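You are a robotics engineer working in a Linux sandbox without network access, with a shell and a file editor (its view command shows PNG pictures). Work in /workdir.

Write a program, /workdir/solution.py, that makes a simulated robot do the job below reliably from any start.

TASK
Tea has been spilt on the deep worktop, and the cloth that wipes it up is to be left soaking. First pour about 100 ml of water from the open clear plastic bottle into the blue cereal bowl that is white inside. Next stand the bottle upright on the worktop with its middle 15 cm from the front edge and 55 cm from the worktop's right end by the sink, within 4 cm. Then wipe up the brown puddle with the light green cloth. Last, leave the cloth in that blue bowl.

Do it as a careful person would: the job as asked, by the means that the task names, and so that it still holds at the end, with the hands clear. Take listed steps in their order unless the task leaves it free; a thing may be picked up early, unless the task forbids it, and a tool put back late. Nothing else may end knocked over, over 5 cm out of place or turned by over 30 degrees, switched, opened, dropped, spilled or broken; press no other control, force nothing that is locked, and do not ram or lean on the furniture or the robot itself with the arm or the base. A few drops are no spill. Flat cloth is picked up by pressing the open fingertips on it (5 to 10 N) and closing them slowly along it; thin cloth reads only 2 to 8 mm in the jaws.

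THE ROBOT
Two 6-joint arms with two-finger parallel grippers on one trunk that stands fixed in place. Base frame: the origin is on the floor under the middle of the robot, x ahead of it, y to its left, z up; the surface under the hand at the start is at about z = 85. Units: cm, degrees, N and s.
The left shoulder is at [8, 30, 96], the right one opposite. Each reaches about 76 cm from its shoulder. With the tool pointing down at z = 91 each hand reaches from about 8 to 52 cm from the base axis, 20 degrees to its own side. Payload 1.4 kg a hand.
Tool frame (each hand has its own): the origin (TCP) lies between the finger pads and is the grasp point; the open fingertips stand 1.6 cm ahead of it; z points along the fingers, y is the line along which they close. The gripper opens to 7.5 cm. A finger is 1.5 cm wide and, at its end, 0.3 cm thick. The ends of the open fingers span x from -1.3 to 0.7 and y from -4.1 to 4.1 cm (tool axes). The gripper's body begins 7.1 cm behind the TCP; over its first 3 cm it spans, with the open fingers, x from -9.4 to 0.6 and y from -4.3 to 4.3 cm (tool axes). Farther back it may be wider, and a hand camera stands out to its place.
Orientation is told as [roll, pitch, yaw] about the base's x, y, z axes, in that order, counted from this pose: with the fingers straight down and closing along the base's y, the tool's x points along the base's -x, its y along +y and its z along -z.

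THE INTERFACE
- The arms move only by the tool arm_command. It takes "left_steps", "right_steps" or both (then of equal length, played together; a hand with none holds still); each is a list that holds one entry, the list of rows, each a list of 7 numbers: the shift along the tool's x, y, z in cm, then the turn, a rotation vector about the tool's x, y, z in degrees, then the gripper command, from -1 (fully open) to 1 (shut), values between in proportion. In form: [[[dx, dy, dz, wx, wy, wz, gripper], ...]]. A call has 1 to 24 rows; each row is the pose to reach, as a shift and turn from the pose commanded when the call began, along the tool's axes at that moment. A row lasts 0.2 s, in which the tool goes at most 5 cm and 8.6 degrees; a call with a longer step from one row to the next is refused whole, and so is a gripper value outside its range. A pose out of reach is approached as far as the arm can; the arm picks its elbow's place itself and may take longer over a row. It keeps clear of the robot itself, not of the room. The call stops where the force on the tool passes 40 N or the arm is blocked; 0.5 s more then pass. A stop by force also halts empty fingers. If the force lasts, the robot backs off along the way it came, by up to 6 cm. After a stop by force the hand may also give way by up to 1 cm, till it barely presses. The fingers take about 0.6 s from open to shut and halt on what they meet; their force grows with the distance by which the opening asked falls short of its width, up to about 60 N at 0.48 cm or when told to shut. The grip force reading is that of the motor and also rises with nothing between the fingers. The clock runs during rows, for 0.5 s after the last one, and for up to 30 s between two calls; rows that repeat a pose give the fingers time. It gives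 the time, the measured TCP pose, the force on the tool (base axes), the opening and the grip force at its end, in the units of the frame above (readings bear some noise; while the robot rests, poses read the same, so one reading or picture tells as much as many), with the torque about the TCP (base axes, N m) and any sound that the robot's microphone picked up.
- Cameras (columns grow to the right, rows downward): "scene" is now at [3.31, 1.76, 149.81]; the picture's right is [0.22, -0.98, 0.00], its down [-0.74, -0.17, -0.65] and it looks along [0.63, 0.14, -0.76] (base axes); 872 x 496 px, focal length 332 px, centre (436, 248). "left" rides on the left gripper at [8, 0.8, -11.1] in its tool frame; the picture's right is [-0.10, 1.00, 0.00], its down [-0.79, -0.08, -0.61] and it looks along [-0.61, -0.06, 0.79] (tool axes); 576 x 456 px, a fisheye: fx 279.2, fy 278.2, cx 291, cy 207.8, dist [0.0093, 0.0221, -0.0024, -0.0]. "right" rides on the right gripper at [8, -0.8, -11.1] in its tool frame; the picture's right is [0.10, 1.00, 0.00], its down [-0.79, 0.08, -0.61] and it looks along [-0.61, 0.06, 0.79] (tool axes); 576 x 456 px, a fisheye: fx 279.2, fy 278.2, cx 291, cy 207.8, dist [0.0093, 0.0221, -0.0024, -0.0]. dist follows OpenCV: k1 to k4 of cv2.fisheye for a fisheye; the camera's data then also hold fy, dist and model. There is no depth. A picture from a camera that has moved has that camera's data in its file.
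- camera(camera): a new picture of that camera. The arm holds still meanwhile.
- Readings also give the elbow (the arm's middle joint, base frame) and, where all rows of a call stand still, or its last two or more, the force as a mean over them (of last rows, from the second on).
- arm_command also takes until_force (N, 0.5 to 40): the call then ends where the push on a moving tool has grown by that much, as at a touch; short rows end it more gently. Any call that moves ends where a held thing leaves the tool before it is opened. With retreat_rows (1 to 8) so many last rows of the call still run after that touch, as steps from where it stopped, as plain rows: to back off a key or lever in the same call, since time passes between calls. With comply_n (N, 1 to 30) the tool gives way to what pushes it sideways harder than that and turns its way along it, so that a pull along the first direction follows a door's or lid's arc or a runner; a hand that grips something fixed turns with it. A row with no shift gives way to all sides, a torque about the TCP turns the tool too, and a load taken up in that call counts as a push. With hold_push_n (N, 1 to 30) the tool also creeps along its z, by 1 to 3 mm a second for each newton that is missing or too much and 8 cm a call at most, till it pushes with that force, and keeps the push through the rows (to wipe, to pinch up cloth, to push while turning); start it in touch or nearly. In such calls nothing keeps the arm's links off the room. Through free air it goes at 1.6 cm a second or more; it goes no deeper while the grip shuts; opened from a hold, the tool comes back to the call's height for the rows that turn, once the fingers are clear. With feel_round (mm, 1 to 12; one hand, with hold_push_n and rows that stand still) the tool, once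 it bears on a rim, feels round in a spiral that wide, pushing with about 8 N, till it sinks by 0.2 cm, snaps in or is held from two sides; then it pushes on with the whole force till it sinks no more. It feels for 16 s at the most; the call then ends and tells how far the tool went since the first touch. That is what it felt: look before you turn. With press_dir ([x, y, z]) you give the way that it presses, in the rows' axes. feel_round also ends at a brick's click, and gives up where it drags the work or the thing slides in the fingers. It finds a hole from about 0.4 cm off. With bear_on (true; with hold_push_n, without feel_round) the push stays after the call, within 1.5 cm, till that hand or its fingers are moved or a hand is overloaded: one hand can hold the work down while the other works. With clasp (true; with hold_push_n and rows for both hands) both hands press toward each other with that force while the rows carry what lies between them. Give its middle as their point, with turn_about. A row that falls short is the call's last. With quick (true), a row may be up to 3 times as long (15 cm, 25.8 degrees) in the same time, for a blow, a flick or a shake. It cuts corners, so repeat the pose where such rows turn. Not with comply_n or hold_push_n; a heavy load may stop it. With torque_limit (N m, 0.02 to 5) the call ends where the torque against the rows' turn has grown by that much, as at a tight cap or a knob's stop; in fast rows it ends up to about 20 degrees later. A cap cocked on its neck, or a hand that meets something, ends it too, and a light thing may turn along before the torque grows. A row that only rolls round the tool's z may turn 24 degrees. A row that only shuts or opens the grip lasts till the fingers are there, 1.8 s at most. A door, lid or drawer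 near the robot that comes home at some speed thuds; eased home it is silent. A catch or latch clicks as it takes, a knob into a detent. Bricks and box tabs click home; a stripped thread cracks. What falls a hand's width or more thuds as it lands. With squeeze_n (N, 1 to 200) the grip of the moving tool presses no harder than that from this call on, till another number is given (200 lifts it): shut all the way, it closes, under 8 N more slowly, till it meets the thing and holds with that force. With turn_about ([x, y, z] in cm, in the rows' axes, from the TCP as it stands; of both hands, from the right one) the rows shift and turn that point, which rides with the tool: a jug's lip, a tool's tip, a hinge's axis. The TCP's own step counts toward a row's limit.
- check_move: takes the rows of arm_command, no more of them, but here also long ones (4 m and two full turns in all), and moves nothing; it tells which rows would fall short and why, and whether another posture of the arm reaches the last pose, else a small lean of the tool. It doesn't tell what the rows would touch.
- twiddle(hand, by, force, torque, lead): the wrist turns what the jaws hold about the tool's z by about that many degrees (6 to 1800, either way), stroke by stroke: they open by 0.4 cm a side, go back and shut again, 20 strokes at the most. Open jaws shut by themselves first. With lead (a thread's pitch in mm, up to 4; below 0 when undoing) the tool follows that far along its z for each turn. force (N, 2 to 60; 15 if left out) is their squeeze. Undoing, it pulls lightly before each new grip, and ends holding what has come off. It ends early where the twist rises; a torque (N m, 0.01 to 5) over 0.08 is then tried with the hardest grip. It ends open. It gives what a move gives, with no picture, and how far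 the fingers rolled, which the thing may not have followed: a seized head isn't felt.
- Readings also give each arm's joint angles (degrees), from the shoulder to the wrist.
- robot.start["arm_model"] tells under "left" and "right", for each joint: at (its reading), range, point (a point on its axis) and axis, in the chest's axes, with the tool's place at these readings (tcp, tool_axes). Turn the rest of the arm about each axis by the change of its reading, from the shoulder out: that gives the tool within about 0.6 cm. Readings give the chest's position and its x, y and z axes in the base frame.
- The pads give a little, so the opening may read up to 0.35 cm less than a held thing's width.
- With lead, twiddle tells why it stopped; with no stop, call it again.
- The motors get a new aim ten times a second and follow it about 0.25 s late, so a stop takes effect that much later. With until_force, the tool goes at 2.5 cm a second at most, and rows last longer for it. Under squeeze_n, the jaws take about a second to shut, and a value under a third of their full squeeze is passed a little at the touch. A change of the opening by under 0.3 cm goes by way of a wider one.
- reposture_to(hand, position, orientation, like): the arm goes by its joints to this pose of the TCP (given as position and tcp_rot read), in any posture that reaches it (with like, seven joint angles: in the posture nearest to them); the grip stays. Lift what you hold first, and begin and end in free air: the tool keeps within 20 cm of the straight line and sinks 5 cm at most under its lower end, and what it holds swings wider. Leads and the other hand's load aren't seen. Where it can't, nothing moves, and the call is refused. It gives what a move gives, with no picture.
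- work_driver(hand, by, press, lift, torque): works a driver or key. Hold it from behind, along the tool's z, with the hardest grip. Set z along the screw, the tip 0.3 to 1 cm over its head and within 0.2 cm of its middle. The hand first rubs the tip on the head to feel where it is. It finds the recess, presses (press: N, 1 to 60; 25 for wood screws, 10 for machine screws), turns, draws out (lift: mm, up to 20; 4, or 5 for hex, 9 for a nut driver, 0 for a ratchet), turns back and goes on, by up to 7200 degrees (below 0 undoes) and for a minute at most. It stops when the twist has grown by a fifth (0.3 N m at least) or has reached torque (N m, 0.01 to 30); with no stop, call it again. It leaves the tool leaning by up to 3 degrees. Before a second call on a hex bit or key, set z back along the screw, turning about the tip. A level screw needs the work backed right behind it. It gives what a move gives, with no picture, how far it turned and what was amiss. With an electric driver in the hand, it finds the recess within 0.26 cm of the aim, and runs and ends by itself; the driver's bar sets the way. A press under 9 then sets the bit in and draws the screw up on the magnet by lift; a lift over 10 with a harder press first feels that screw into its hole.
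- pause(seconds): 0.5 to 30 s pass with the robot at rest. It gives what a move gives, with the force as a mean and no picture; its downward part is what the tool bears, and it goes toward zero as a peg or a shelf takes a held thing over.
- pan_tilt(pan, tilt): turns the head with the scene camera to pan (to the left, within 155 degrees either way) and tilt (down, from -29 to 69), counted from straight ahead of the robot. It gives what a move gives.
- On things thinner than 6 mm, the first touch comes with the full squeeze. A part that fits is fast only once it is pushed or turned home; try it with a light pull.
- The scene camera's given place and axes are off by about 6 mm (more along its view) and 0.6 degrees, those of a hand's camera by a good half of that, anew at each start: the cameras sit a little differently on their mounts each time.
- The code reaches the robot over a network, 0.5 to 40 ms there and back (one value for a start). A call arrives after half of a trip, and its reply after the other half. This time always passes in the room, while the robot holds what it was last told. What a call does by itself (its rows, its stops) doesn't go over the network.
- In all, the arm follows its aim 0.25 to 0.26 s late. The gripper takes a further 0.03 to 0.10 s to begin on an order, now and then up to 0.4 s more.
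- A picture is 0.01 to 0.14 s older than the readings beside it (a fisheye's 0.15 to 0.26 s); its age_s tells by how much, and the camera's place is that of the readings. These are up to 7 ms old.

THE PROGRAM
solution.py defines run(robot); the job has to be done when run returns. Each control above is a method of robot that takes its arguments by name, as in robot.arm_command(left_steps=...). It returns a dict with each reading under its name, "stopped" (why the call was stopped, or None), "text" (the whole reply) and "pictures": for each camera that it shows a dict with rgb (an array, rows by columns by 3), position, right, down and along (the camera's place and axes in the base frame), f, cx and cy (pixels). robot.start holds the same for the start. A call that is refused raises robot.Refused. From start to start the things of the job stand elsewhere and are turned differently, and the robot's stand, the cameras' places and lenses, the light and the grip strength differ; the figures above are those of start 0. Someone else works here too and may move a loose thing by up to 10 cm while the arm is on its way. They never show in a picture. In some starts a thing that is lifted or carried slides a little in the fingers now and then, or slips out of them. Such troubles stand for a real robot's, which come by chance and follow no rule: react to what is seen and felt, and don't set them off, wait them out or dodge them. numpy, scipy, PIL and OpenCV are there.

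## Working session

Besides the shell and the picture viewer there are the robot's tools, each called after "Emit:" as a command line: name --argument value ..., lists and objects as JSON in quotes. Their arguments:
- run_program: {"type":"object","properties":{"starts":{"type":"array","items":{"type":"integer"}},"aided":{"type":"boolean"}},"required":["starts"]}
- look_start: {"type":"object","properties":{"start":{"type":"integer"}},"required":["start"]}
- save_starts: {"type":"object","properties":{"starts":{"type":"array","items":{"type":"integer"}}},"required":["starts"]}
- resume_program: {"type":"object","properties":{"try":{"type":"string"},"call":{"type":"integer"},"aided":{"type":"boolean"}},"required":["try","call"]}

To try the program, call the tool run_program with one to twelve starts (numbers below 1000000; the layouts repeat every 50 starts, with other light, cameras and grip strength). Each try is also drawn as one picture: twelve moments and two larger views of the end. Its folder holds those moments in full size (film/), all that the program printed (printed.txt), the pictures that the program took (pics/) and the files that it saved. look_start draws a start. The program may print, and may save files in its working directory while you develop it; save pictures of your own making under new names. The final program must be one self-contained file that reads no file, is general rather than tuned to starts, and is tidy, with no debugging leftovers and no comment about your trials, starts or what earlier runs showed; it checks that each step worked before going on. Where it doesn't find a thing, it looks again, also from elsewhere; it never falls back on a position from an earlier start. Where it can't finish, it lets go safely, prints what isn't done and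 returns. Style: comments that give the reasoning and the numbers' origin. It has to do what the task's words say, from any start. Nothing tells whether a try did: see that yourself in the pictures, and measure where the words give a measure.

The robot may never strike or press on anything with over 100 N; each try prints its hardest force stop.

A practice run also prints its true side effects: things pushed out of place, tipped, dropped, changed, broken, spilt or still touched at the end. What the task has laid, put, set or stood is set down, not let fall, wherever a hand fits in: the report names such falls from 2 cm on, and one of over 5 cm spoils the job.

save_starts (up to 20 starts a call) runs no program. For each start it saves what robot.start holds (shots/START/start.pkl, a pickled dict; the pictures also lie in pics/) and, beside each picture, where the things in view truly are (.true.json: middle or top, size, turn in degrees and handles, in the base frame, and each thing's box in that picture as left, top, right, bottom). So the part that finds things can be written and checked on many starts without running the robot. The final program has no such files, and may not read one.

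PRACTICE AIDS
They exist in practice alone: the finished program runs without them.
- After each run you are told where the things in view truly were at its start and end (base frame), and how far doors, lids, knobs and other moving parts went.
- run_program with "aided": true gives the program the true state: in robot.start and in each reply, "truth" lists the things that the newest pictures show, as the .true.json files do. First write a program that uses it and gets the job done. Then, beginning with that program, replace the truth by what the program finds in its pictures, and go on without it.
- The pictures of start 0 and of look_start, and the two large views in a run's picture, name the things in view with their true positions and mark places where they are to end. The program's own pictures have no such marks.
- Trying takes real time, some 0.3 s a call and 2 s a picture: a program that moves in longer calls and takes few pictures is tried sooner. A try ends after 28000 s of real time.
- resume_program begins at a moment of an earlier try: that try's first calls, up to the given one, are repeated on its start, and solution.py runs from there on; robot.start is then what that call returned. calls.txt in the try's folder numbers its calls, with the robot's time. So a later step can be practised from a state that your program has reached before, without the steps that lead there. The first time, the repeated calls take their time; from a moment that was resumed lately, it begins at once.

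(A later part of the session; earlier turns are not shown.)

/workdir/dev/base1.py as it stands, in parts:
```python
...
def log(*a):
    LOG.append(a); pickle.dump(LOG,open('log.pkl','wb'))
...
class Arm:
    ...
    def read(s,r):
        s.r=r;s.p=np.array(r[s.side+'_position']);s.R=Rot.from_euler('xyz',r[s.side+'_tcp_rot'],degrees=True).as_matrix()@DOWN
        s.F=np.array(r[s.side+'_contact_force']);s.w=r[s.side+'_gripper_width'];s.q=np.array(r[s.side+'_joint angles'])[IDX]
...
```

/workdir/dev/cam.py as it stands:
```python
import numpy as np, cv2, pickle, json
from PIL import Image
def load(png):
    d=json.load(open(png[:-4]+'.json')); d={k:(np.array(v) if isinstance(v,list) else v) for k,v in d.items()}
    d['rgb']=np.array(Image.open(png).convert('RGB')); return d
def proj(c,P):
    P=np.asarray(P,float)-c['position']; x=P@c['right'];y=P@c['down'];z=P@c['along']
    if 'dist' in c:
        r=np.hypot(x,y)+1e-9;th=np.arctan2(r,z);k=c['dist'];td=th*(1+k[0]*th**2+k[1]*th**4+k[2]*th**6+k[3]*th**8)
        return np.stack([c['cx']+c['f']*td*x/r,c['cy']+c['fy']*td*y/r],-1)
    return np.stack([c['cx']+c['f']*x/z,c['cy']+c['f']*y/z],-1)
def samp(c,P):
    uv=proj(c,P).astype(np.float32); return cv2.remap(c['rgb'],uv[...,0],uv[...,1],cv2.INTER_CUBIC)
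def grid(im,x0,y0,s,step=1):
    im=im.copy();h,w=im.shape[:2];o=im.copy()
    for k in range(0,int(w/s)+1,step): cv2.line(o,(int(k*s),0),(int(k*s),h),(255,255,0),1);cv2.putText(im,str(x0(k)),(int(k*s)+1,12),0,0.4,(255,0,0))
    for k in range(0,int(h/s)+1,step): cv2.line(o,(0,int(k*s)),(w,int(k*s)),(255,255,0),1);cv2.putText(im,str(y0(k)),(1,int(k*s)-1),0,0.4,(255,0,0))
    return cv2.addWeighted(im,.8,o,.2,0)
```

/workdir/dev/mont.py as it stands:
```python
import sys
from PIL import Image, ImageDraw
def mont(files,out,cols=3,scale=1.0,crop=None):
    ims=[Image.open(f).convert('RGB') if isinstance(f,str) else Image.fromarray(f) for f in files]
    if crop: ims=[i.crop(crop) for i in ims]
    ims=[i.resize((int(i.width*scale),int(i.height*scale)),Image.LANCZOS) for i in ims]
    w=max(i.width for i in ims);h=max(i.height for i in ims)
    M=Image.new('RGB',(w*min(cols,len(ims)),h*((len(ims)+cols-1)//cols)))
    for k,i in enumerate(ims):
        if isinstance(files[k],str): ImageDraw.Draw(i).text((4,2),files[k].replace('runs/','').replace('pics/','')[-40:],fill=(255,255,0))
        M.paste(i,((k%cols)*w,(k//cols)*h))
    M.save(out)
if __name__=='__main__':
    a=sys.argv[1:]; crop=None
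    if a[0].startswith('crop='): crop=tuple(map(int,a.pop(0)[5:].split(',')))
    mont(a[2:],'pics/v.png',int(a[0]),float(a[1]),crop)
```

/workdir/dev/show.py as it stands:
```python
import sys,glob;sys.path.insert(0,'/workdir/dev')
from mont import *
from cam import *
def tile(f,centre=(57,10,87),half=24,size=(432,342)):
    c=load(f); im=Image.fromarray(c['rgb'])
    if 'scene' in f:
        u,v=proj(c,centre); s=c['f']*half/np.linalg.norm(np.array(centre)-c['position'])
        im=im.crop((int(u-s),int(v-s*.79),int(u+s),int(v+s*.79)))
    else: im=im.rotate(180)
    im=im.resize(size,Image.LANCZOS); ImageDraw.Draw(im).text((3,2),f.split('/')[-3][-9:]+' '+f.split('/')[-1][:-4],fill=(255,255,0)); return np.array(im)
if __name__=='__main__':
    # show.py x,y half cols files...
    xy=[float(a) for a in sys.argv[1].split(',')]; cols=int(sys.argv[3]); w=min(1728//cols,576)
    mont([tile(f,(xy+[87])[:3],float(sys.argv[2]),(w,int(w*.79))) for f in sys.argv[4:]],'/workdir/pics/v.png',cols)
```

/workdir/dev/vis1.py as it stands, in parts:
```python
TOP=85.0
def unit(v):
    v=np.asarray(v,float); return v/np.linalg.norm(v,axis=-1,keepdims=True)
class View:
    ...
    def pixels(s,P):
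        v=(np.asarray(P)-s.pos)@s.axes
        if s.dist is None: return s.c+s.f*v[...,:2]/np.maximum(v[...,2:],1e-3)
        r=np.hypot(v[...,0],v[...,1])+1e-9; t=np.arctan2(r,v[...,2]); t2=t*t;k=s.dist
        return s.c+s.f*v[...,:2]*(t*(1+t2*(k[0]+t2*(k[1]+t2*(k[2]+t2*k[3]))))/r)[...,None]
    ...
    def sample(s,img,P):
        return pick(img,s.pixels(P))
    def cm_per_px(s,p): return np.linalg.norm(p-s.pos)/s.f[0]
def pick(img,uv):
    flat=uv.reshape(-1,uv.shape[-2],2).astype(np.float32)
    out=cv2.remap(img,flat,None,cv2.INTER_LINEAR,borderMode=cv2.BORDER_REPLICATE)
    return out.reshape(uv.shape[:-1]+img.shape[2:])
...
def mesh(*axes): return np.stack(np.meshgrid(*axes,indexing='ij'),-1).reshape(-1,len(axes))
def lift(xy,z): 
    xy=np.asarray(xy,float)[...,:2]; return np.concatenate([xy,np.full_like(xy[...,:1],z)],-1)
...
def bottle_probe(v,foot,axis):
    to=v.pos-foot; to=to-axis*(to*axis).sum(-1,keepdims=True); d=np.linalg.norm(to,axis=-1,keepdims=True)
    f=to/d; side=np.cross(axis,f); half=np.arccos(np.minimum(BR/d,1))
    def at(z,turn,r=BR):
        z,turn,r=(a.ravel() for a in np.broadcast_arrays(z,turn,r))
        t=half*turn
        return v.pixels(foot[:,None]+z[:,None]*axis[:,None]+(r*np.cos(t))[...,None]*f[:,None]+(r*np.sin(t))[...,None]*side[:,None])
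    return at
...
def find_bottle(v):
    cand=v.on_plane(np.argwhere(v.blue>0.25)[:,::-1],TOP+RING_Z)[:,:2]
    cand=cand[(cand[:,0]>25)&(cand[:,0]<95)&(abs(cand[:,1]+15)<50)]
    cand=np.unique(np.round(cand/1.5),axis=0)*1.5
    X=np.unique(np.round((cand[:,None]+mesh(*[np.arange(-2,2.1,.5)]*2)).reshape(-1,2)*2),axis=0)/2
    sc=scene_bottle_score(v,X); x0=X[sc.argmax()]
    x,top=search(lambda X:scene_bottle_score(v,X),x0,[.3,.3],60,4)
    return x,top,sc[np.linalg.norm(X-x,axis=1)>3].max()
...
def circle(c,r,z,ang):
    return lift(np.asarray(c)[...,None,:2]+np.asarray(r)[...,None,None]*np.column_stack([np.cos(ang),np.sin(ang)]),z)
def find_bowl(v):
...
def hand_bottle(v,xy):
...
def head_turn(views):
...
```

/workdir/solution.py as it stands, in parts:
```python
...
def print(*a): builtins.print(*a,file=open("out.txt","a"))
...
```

View /workdir/pics/v.png

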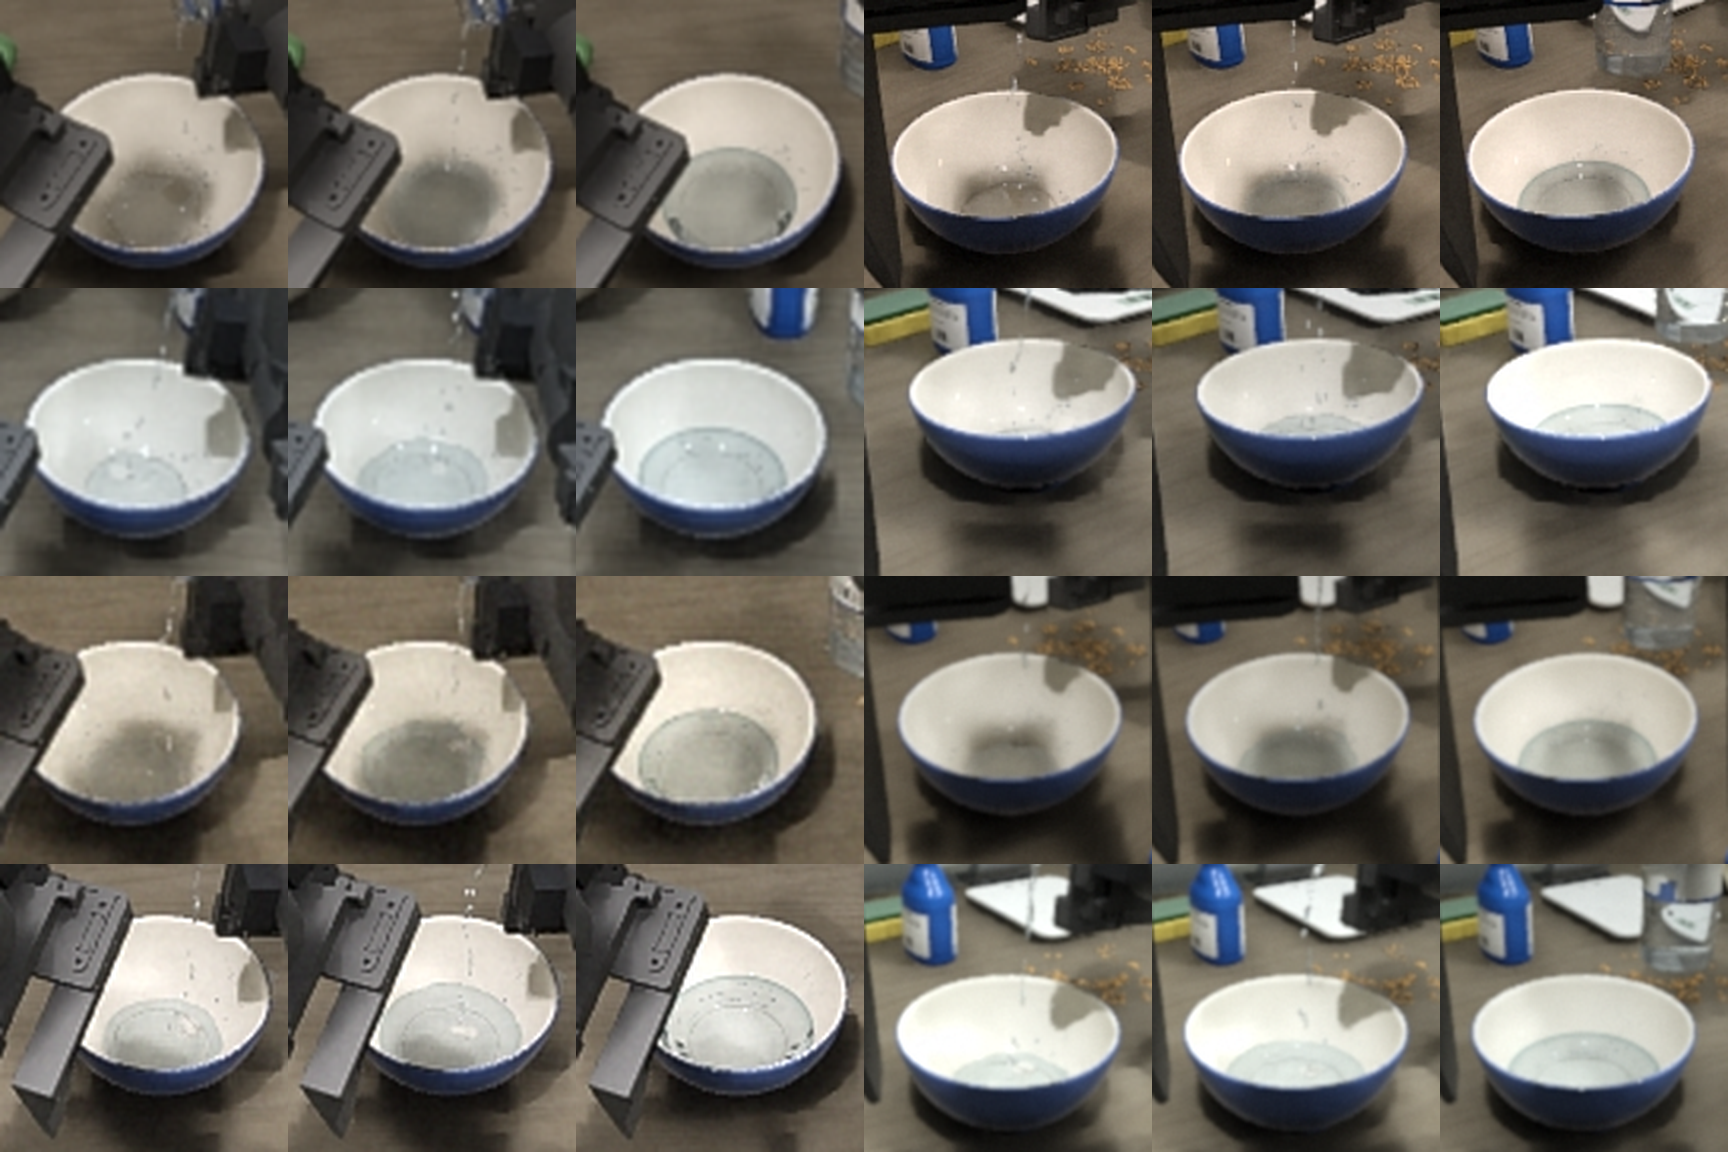

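```bash
cd /workdir; grep -A12 'hand \[0.34' runs/007_start30/out.txt | cut -c1-150; python3 dev/show.py 66,-15,95 20 5 $(ls runs/007_start10/pics/*right.png | head -5) $(ls runs/007_start30/pics/*right.png | sed -n '4p;6,7p') $(ls runs/007_start30/pics/*scene.png | sed -n '6p')  $(ls runs/007_start37/pics/*right.png | sed -n '4p')
```

```text
  hand [0.34 0.2  0.96] [-0.01 -0.03  1.  ] 0.59
t=17.2 r p [ 64.11 -14.92  95.52] err [-0.03  0.18  0.06] [-0.14  0.27 -0.3 ] F [-7.1 -1.8 -0.3] w 7.5 0.1  2s
    water bottle {'centre': [63.8, -15.3, 95.6], 'tilt': 0}
t=18.5 r p [ 64.19 -15.11  95.6 ] err [ 0.05 -0.01  0.14] [-0.27 -0.07 -0.67] F [-2.2 -0.8  0.9] w 5.98 32.9  3s
    water bottle {'centre': [63.8, -15.1, 95.7], 'tilt': 1}
t=20.1 r p [ 64.17 -15.03  95.92] err [ 0.03  0.07 -0.54] [-0.35  0.53 -0.38] F [-2.6 -0.3 -6.5] w 5.97 35.7  4s
t=22.0 r p [ 65.36 -14.69 106.71] err [1.22 0.41 3.25] [ 1.38 -6.36 -0.38] F [4.1 0.6 1.4] w 2.27 25.8 stopped in row 5 (right hand): the held thing l
    water bottle {'centre': [63.6, -15.3, 95.7], 'tilt': 1}
unreachable [ 73.97  -8.58 104.04] 0.6126388111774966
unreachable [ 75.4   -7.56 103.6 ] 2.334829136776461
t=24.0 r p [ 73.74  -9.11 105.17] err [-1.66 -1.55  1.57] [-0.16 -4.68 -1.91] F [-9.9 -4.2  0.3] w 2.25 34.4  6s
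t=25.0 l p [36.76 30.03 94.26] err [-0.2  -0.03 -0.41] [ 0.01  0.8  -0.1 ] F [ 0.3 -0.1 -1.6] w 7.5 0.0  2s
t=26.7 l p [ 46.68  13.45 103.17] err [-0.13 -0.09  0.17] [-0.45 -0.36  0.07] F [-7.   3.  -4.5] w 7.5 0.0  4s
```

View /workdir/pics/v.png

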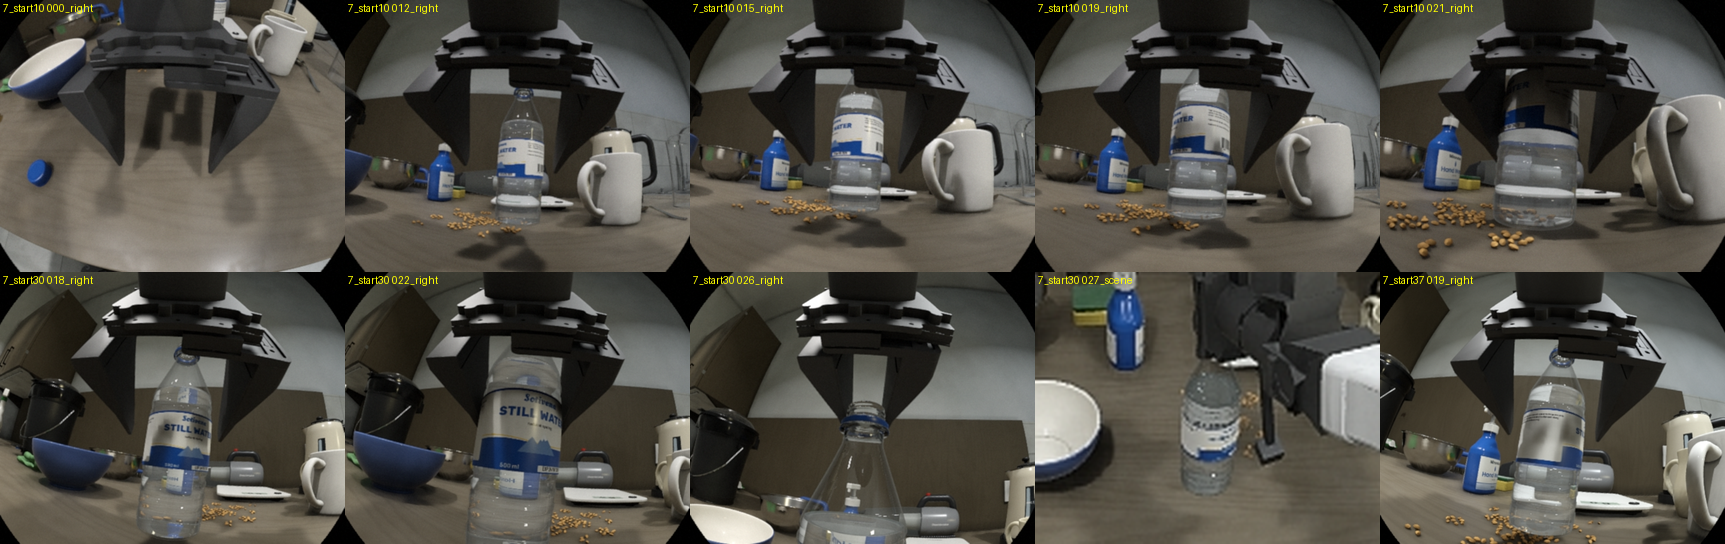

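```bash
cd /workdir; cat > dev/t_water.py <<'E'
import sys,json,glob;sys.path.insert(0,'dev')
exec(open('dev/base1.py').read()+open('dev/vis1.py').read())
from mont import mont
from cam import load,grid
tiles=[];out={}
for st in (0,3,8,12,26,37):
    t={x['name']:x for x in json.load(open(f'shots/{st}/pics/000_scene.true.json'))['things']}
    S=sorted(glob.glob(f'runs/007_start{st}/pics/*scene.png'))
    T,x,n,m=head_turn([View(load(f)) for f in S[1:5]]); v=View(load(S[4]),None,T,x[3:]); cast=v.cast
    bowl=find_bowl(v)[0]; a0=np.arctan2(*(bowl[:2]-v.pos[:2])[::-1]); ang=a0+np.radians(np.linspace(-105,105,60)); e=v.cm_per_px(lift(bowl,TOP))*1.2
    res=[]
    for f in S[9:]:
        v=View(load(f),cast,T,x[3:]); red=np.log(v.rgb[...,0]+10)
        def ring(X,d):
            P=circle(bowl[:2],X[:,0]+d,0,ang); P[...,2]=TOP+X[:,1:2]+d*.5; return v.sample(red,P)
        sc=lambda X:np.tanh((ring(X,e)-ring(X,-e))/.15).mean(1)
        X=mesh(np.arange(3,6.5,.04),np.arange(0.5,4.5,.04)); s=sc(X); res.append((*X[s.argmax()],s.max()))
    print(st,round(bowl[2],2),' '.join(f'{r:.2f}/{z:.2f}' for r,z,s in res))
    Rr=sorted(glob.glob(f'runs/007_start{st}/pics/*right.png')); c0=View(load(Rr[0])).cast
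    lg=pickle.load(open(f'runs/007_start{st}/log.pkl','rb')); end=[y for y in lg[-1][3] if y['name']=='water bottle'][0]['centre']
    for f,b in ((Rr[2],t['water bottle']['centre']),(Rr[-1],end)):
        p=load(f); h=View(p,c0); h.pos[2]-=2*(st==26); foot,ax,top=hand_bottle(h,b)
        at=bottle_probe(h,foot[None],ax[None]); zs=np.arange(15,9,-1/40); tt=np.linspace(-1,1,280)
        tiles.append(grid(pick(p['rgb'],at(zs[:,None],tt,3.1)).reshape(len(zs),280,3),lambda k:'',lambda k:15-k,40))
    p=load(S[-1]); b=find_bottle(v)[0]; f=unit(lift(b-v.pos[:2],0)); U,Z=np.meshgrid(np.arange(-7,7,1/20),np.arange(19,7,-1/20))
    tiles.append(grid(pick(p['rgb'],v.pixels(lift(b,TOP)+f*3.1+U[...,None]*np.cross(f,UP)+(Z[...,None]-4)*UP)),lambda k:'',lambda k:15-k,20))
mont(tiles,'pics/v.png',6)
E
python3 dev/t_water.py
```

```text
0 7.51 3.44/0.90 3.44/0.90 3.48/0.86 3.48/0.86 3.48/0.86 3.44/0.90 3.56/0.98 3.24/1.78 3.32/1.94 3.28/2.14 3.64/1.22 3.00/2.94 3.00/3.06 4.84/2.18 4.88/2.18 4.88/2.14 4.84/2.22Traceback (most recent call last):
  File "/workdir/dev/t_water.py", line 24, in <module>
    tiles.append(grid(pick(p['rgb'],at(zs[:,None],tt,3.1)).reshape(len(zs),280,3),lambda k:'',lambda k:15-k,40))
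                      ~~~~^^^^^^^^^^^^^^^^^^^^^^^^^^^^^^^^
  File "<string>", line 129, in pick
cv2.error: OpenCV(4.12.0) /io/opencv/modules/imgproc/src/imgwarp.cpp:1713: error: (-215:Assertion failed) dst.cols < SHRT_MAX && dst.rows < SHRT_MAX && src.cols < SHRT_MAX && src.rows < SHRT_MAX in function 'remap'
```

View /workdir/pics/v.png

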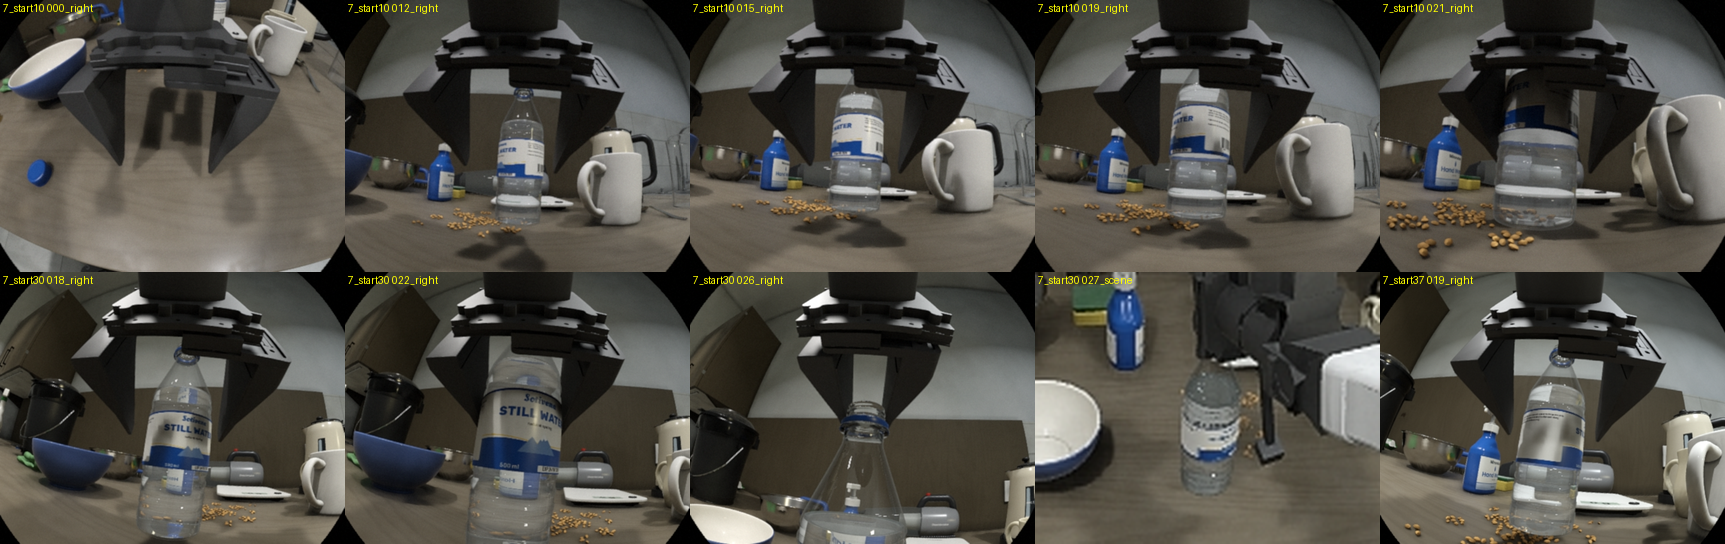

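```bash
cd /workdir && ls && ls dev runs && cat dev/base1.py
```

```text
dev
pics
runs
shots
solution.py
start0
dev:
base0.py
base1.py
bowls.py
cam.py
kin.py
mont.py
show.py
summ.py
t2.py
t_avg.py
t_fing.py
t_scene.py
t_water.py
vis1.py
vol.py

runs:
003_start3
004_start0
005_start0
006_start0
006_start3
007_start0
007_start10
007_start12
007_start26
007_start3
007_start30
007_start37
007_start8
import numpy as np, cv2, pickle, time
from scipy.spatial.transform import Rotation as Rot
np.set_printoptions(precision=2,suppress=True,linewidth=200)
DOWN=np.diag([-1.,1.,-1.]); UP=np.array([0,0,1.])
def rotm(axis,deg): 
    a=np.asarray(axis,float); return cv2.Rodrigues(a/np.linalg.norm(a)*np.radians(deg))[0]
def tool(yaw,lean,roll=0):
    return rotm([0,0,1],yaw)@rotm([0,1,0],-lean)@DOWN@rotm([0,0,1],roll)
def rotvec(R): return Rot.from_matrix(R).as_rotvec(degrees=True)
def heading(yaw): return np.array([np.cos(np.radians(yaw)),np.sin(np.radians(yaw)),0])
LOG=[]
def log(*a):
    LOG.append(a); pickle.dump(LOG,open('log.pkl','wb'))
KP=np.array([80,80,80,10,10,10.])
IDX=[0,1,3,4,5,6]
class Arm:
    def __init__(s,robot,side):
        s.robot=robot;s.side=side;start=robot.start
        m=start['arm_model'][side] if 'arm_model' in start else MODEL[side]
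        s.at=np.array(m['at'])[IDX]; s.rng=np.array(m['range'])[IDX]
        c=np.array([0,0,96.])
        s.pt=np.array(m['point'])[IDX]+c; s.ax=np.array(m['axis'])[IDX]; s.ax/=np.linalg.norm(s.ax,axis=1)[:,None]
        s.tcp=np.array(m['tcp'])+c; s.R0=Rot.from_matrix(np.array(m['tool_axes']).T).as_matrix()
        s.trim=np.zeros(6);s.read(start);s.cp=s.p.copy();s.cR=s.R.copy();s.g=-1 if s.w>7.3 else 1
        s.gp,s.gR,s.gF=s.p.copy(),s.R.copy(),np.zeros(3)
    def fk(s,q):
        R=np.eye(3);t=np.zeros(3);P=[];A=[]
        for i in range(6):
            P.append(R@s.pt[i]+t);A.append(R@s.ax[i])
            Ri=rotm(s.ax[i],q[i]-s.at[i]); t=t+R@(s.pt[i]-Ri@s.pt[i]); R=R@Ri
        p=R@s.tcp+t;A=np.array(A)
        return p,R@s.R0,np.vstack([np.cross(A,p-np.array(P)).T,20*A.T])
    def ik(s,p,R,q=None):
        q=s.q.copy() if q is None else q.copy()
        for _ in range(40):
            pp,RR,J=s.fk(q)
            e=np.r_[p-pp,20*np.radians(rotvec(R@RR.T))]
            if np.linalg.norm(e)<0.02: break
            dq=np.degrees(J.T@np.linalg.solve(J@J.T+0.5*np.eye(6),e))
            dq*=min(1,20/abs(dq).max())
            q=np.clip(q+dq,s.rng[:,0],s.rng[:,1])
        return q,np.linalg.norm(e)
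    def yaw(s,p): return np.degrees(np.arctan2(p[1]-s.pt[0,1],p[0]-s.pt[0,0]))
    def minlean(s,p,lo=0):
        for lean in range(lo,90,2):
            q,e=s.ik(np.array(p,float),tool(s.yaw(p),lean))
            if e<0.05 and q[2]>24 and q[3]<84: return lean
    def read(s,r):
        s.r=r;s.p=np.array(r[s.side+'_position']);s.R=Rot.from_euler('xyz',r[s.side+'_tcp_rot'],degrees=True).as_matrix()@DOWN
        s.F=np.array(r[s.side+'_contact_force']);s.w=r[s.side+'_gripper_width'];s.q=np.array(r[s.side+'_joint angles'])[IDX]
    def send(s,goals,**kw):
        poses=[];q=s.q
        for p,R,g,F in goals:
            q,e=s.ik(p,R,q); p0,R0,J=s.fk(q)
            p1,R1,_=s.fk(q+s.trim+np.degrees(J[:3].T@F/100/KP))
            if e>0.1: print('unreachable',p,e)
            poses.append((p1,R1,g))
        for i in range(0,len(poses),24):
            ch=poses[i:i+24]
            rows=[[*map(float,s.cR.T@(p-s.cp)),*map(float,rotvec(s.cR.T@R)),float(g)] for p,R,g in ch]
            t0=time.time()
            r=s.robot.arm_command(**{s.side+'_steps':[rows]},**kw)
            s.read(r); s.cp,s.cR,s.g=ch[-1]; s.gp,s.gR,_,s.gF=goals[i:i+24][-1]
            log('move',s.side,s.cp,s.cR,s.gp,s.gR,s.gF,r,time.time()-t0)
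            print(f"t={r['time_s']:.1f}",s.side[0],'p',s.p,'err',s.p-s.gp,rotvec(s.R@s.gR.T),'F',s.F,'w',s.w,r[s.side+'_grip_force'],r['stopped'] or '',f'{time.time()-t0:.0f}s')
            if r['stopped']:
                s.cp,s.cR=s.p.copy(),s.R.copy();s.gp,s.gR,s.gF=s.p.copy(),s.R.copy(),np.zeros(3); break
        return r
    def line(s,a,b,v=3,w=7,n=1):
        rv=rotvec(a[1].T@b[1]); df=np.linalg.norm(b[3]-a[3])
        n=int(max(n,np.ceil(np.linalg.norm(b[0]-a[0])/v+df/2),np.ceil(np.linalg.norm(rv)/w+df/2)))
        return [(a[0]+(b[0]-a[0])*k/n,a[1]@Rot.from_rotvec(rv*k/n,degrees=True).as_matrix(),a[2]+(b[2]-a[2])*k/n,a[3]+(b[3]-a[3])*k/n) for k in range(1,n+1)]
    def move(s,p=None,R=None,g=None,F=None,v=3,w=7,n=1,**kw):
        p=s.gp if p is None else np.array(p,float);R=s.gR if R is None else R;g=s.g if g is None else g;F=s.gF if F is None else np.array(F,float)
        return s.send(s.line((s.gp,s.gR,s.g,s.gF),(p,R,g,F),v,w,n),**kw)
    def settle(s,tol=0.3,tries=3):
        for _ in range(tries):
            if np.linalg.norm(s.p-s.gp)<tol: break
            s.learn(); s.move(n=2)
    def learn(s):
        s.trim=np.clip(s.trim+s.ik(s.gp,s.gR)[0]-s.ik(s.p,s.R)[0],-6,6)
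def truth(r,name):
    for x in r.get('truth') or []:
        if x['name']==name: return x
def pics(robot,cams,names=()):
    for c in cams:
        r=robot.camera(camera=c); log('pic',c,r['text'],r.get('truth'))
    for n in names:
        t=truth(r,n) or {}
        print('   ',n,{k:t[k] for k in ('centre','tilt','top_z','lies_open') if k in t})
    return r
```

```bash
cd /workdir && cat dev/vis1.py
```

```text
TOP=85.0
def unit(v):
    v=np.asarray(v,float); return v/np.linalg.norm(v,axis=-1,keepdims=True)
class View:
    def __init__(s,pic,cast=None,turn=None,shift=None):
        s.pos=np.array(pic['position'],float)
        s.axes=Rot.from_matrix(np.column_stack([pic['right'],pic['down'],pic['along']])).as_matrix()
        s.f=np.array([pic['f'],pic.get('fy',pic['f'])]); s.c=np.array([pic['cx'],pic['cy']])-0.5; s.dist=pic.get('dist')
        s.rgb=cv2.GaussianBlur(np.asarray(pic['rgb'],np.float32),(0,0),0.6)
        r,g,b=np.moveaxis(s.rgb,2,0)
        if turn is not None: s.axes=s.axes@turn
        if shift is not None: s.pos=s.pos+s.axes@shift
        if cast is None:
            uv=s.pixels(lift(mesh(np.arange(42,70,1.),np.arange(-50,50,1.)),TOP)); c=pick(s.rgb,uv[(abs(uv-s.c)<.9*s.c).all(1)])
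            if s.dist is not None: c=pick(s.rgb,s.pixels(lift(s.pos[:2]+mesh(np.arange(9,14,.5),np.r_[-16:-8:.5,8:16:.5]),TOP)))
            c=c[c[:,1]>0.6*np.median(c[:,1])]; cast=np.median(c/c[:,1:2],0)
        s.cast=cast; s.rgb/=cast.astype(np.float32)
        s.tint=np.log((b+10)/(r+10))
        s.blue=np.clip((s.tint-0.3)/0.7,0,1)
        s.light=np.log(np.minimum(np.minimum(r,g),b)+10)
    def pixels(s,P):
        v=(np.asarray(P)-s.pos)@s.axes
        if s.dist is None: return s.c+s.f*v[...,:2]/np.maximum(v[...,2:],1e-3)
        r=np.hypot(v[...,0],v[...,1])+1e-9; t=np.arctan2(r,v[...,2]); t2=t*t;k=s.dist
        return s.c+s.f*v[...,:2]*(t*(1+t2*(k[0]+t2*(k[1]+t2*(k[2]+t2*k[3]))))/r)[...,None]
    def rays(s,uv):
        m=(np.asarray(uv,float)-s.c)/s.f
        if s.dist is not None:
            m=cv2.fisheye.undistortPoints(m.reshape(-1,1,2),np.eye(3),np.asarray(s.dist,float)).reshape(m.shape)
        return unit(np.concatenate([m,np.ones_like(m[...,:1])],-1)@s.axes.T)
    def on_plane(s,uv,z=TOP):
        d=s.rays(uv); return s.pos+d*((z-s.pos[2])/d[...,2:])
    def sample(s,img,P):
        return pick(img,s.pixels(P))
    def cm_per_px(s,p): return np.linalg.norm(p-s.pos)/s.f[0]
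def pick(img,uv):
    flat=uv.reshape(-1,uv.shape[-2],2).astype(np.float32)
    out=cv2.remap(img,flat,None,cv2.INTER_LINEAR,borderMode=cv2.BORDER_REPLICATE)
    return out.reshape(uv.shape[:-1]+img.shape[2:])
def search(score,mean,sigma,n=200,rounds=7):
    rng=np.random.default_rng(0); best=np.array(mean,float); mean=best.copy(); cov=np.diag(np.square(sigma))
    for k in range(rounds):
        X=rng.multivariate_normal(mean,cov,n); X[0]=best
        v=score(X); o=np.argsort(-v)[:n//10]; best=X[o[0]]; top=v[o[0]]
        mean=X[o].mean(0); cov=0.9*np.cov(X[o].T)+0.15*cov
    return best,top
def mesh(*axes): return np.stack(np.meshgrid(*axes,indexing='ij'),-1).reshape(-1,len(axes))
def lift(xy,z): 
    xy=np.asarray(xy,float)[...,:2]; return np.concatenate([xy,np.full_like(xy[...,:1],z)],-1)
BR=3.2; LAB0,LAB1=6.0,11.1; RING_Z,RING_R=19.8,1.5
def bottle_probe(v,foot,axis):
    to=v.pos-foot; to=to-axis*(to*axis).sum(-1,keepdims=True); d=np.linalg.norm(to,axis=-1,keepdims=True)
    f=to/d; side=np.cross(axis,f); half=np.arccos(np.minimum(BR/d,1))
    def at(z,turn,r=BR):
        z,turn,r=(a.ravel() for a in np.broadcast_arrays(z,turn,r))
        t=half*turn
        return v.pixels(foot[:,None]+z[:,None]*axis[:,None]+(r*np.cos(t))[...,None]*f[:,None]+(r*np.sin(t))[...,None]*side[:,None])
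    return at
def scene_bottle_parts(v,xy,ring_z=RING_Z):
    foot=lift(xy,TOP); at=bottle_probe(v,foot,np.broadcast_to(UP,foot.shape)); arc=np.linspace(-.7,.7,7)
    t=lambda *a:pick(v.tint,at(*a)); l=lambda *a:pick(v.light,at(*a))
    grey=lambda *a:np.clip(1.5-abs(t(*a)-0.27)/0.14,0,1).mean(1)
    step=lambda d,full:np.clip(d/full,-.3,1).mean(1)
    ring=step(np.minimum(t(ring_z,arc*1.6,RING_R),1)-np.maximum(t(ring_z-0.5,arc*1.6,RING_R+.8),.27),.3)
    white=np.maximum(l(10.2,arc),l(8.6,arc))
    label=step(white-np.maximum(l(LAB0-1.5,arc),l(16.5,arc*.6)),.4)
    band=step(t(LAB0+.3,arc)-np.maximum(t(LAB0-1,arc),.2),.2)
    low=np.array([[1.5],[3],[4.5]])
    water=grey(np.vstack([low,[12.5],[15.5]]),arc)-0.5*grey(low,[-1,1],BR+1)
    return ring,label,band,water
def scene_bottle_score(v,xy):
    return np.prod([np.clip(p,0.0,1) for p in scene_bottle_parts(v,xy)],0)**.25
def find_bottle(v):
    cand=v.on_plane(np.argwhere(v.blue>0.25)[:,::-1],TOP+RING_Z)[:,:2]
    cand=cand[(cand[:,0]>25)&(cand[:,0]<95)&(abs(cand[:,1]+15)<50)]
    cand=np.unique(np.round(cand/1.5),axis=0)*1.5
    X=np.unique(np.round((cand[:,None]+mesh(*[np.arange(-2,2.1,.5)]*2)).reshape(-1,2)*2),axis=0)/2
    sc=scene_bottle_score(v,X); x0=X[sc.argmax()]
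    x,top=search(lambda X:scene_bottle_score(v,X),x0,[.3,.3],60,4)
    return x,top,sc[np.linalg.norm(X-x,axis=1)>3].max()
RIM_R,RIM_Z=7.4,6.8
def circle(c,r,z,ang):
    return lift(np.asarray(c)[...,None,:2]+np.asarray(r)[...,None,None]*np.column_stack([np.cos(ang),np.sin(ang)]),z)
def find_bowl(v):
    ang=np.linspace(0,2*np.pi,24,endpoint=False)
    X=mesh(np.arange(30,90,1.),np.arange(-40,35,1.))
    l=lambda X,r,a=ang:v.sample(v.light,circle(X,r,TOP+RIM_Z,a))
    s=np.clip((np.minimum(l(X,RIM_R-1),l(X,RIM_R-3.5))-l(X,RIM_R+1))/0.5,-1,1).mean(1)
    x=X[s.argmax()]
    fine=np.linspace(0,2*np.pi,72,endpoint=False);e=v.cm_per_px(lift(x,TOP+RIM_Z))
    y,top=search(lambda Y:np.tanh(l(Y,Y[:,2]-e,fine)-l(Y,Y[:,2]+e,fine)).mean(1),[*x,RIM_R],[.4,.4,.1],100,8)
    return y,s.max(),s[np.linalg.norm(X-x,axis=1)>8].max()
def label_score(v,foot,axis,e,parts=False):
    at=bottle_probe(v,foot,axis); arc=np.linspace(-.8,.8,11)
    b=lambda *a:pick(v.blue,at(*a)); l=lambda *a:pick(v.light,at(*a))
    low=(b(LAB0+min(e,.22),arc)-b(LAB0-e,arc)).mean(1)
    line=at(LAB1-.08,arc)
    high=(0.5*np.tanh(2*(l(LAB1-.17-e,arc)-pick(v.light,line)))+0.5*(pick(v.blue,line)-b(LAB1-.17-e,arc))).mean(1)
    z=np.linspace(LAB0+.3,LAB1-.3,9)
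    sides=[np.tanh(np.linalg.norm(np.log((pick(v.rgb,at(z,t,BR-e))+15)/(pick(v.rgb,at(z,t,BR+e))+15)),axis=-1)).mean(1) for t in (-1,1)]
    if parts: return low,high,*sides
    return (low+high+0.5*(sides[0]+sides[1]))/3
def hand_bottle(v,xy):
    mid=lift(xy,TOP+8.5); f=unit(lift(mid-v.pos,0)); side=np.cross(UP,f); d=np.linalg.norm(mid-v.pos)
    def pose(X):
        m=v.pos+(mid-v.pos+X[:,:1]*side+X[:,1:2]*UP)*(1+X[:,2:3]/d); a=unit(UP+X[:,3:4]*side+X[:,4:5]*f)
        return m-8.5*a,a
    X=mesh(np.arange(-4,4.1,.4),np.arange(-2.4,2.5,.2),np.arange(-3,3.1,1.5),[-.04,.04],[0])
    s=label_score(v,*pose(X),0.3); e=1.5*v.cm_per_px(mid)
    x,top=search(lambda X:label_score(v,*pose(X),e)-(X[:,3:]**2).sum(1),X[s.argmax()],[.25,.1,.7,.03,.03],200,10)
    foot,a=pose(x[None])
    return foot[0],a[0],top

def finger_fit(v,p,R):
    edges=[((.5,4.15,1.2),(.5,4.6,-1.2),(0,1,0)),((.5,4.7,-1.5),(.5,6.2,-5),(0,1,.4)),((-1,3.75,1.),(-3.2,3.75,-2.),(0,-1,0)),((.5,3.85,1.45),(.5,4.05,1.45),(0,0,1.5))]
    P=np.vstack([np.linspace(a,b,10)*[1,k,1] for a,b,n in edges for k in (-1,1)]); N=np.vstack([np.tile(n,(10,1))*[1,k,1] for a,b,n in edges for k in (-1,1)])
    red=np.log(v.rgb[...,0]+10)
    def score(X,e):
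        at=lambda Q:v.sample(red,p+(Q-X[:,None])@R.T)
        return np.tanh(3*(at(P+e*N)-at(P-e*N))).mean(1)
    x,_=search(lambda X:score(X,.2),[0,0,0],[.35]*3,300,4)
    x,top=search(lambda X:score(X,.05),x,[.15]*3,200,6)
    return v.axes.T@R@x,x,top
def head_turn(views):
    from scipy.optimize import least_squares
    sift=cv2.SIFT_create(1500,contrastThreshold=0.02); F=[sift.detectAndCompute(np.uint8(np.clip(16*np.sqrt(v.rgb[...,1]),0,255)),None) for v in views]
    pairs=[]
    for i in range(len(views)):
        for j in range(i):
            m=[a for a,b in cv2.BFMatcher().knnMatch(F[i][1],F[j][1],k=2) if a.distance<.8*b.distance]
            A,B=views[i],views[j]
            ra=A.rays([F[i][0][a.queryIdx].pt for a in m]); rb=B.rays([F[j][0][a.trainIdx].pt for a in m])
            hit=A.pos+ra*((TOP+3-A.pos[2])/ra[:,2:])
            ok=(np.linalg.norm(unit(hit-B.pos)-rb,axis=1)<.04)&(ra[:,2]<0)&(hit[:,0]>42)&(hit[:,0]<120)
            pairs.append((A,B,ra[ok]@A.axes,rb[ok]@B.axes))
    def res(x):
        T=cv2.Rodrigues(np.radians(x[:3]))[0]; out=[x[:3]*.1,x[3:]*.15]
        for A,B,a,b in pairs:
            ra=a@(A.axes@T).T; pa=A.pos+A.axes@x[3:]; hit=pa+ra*((TOP+3-pa[2])/ra[:,2:])
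            out.append(np.degrees(unit(hit-B.pos-B.axes@x[3:])-b@(B.axes@T).T).ravel())
        return np.concatenate(out)
    r=least_squares(res,np.zeros(6),loss='cauchy',f_scale=.1)
    return cv2.Rodrigues(np.radians(r.x[:3]))[0],r.x,[len(p[2]) for p in pairs],np.median(abs(r.fun))
```

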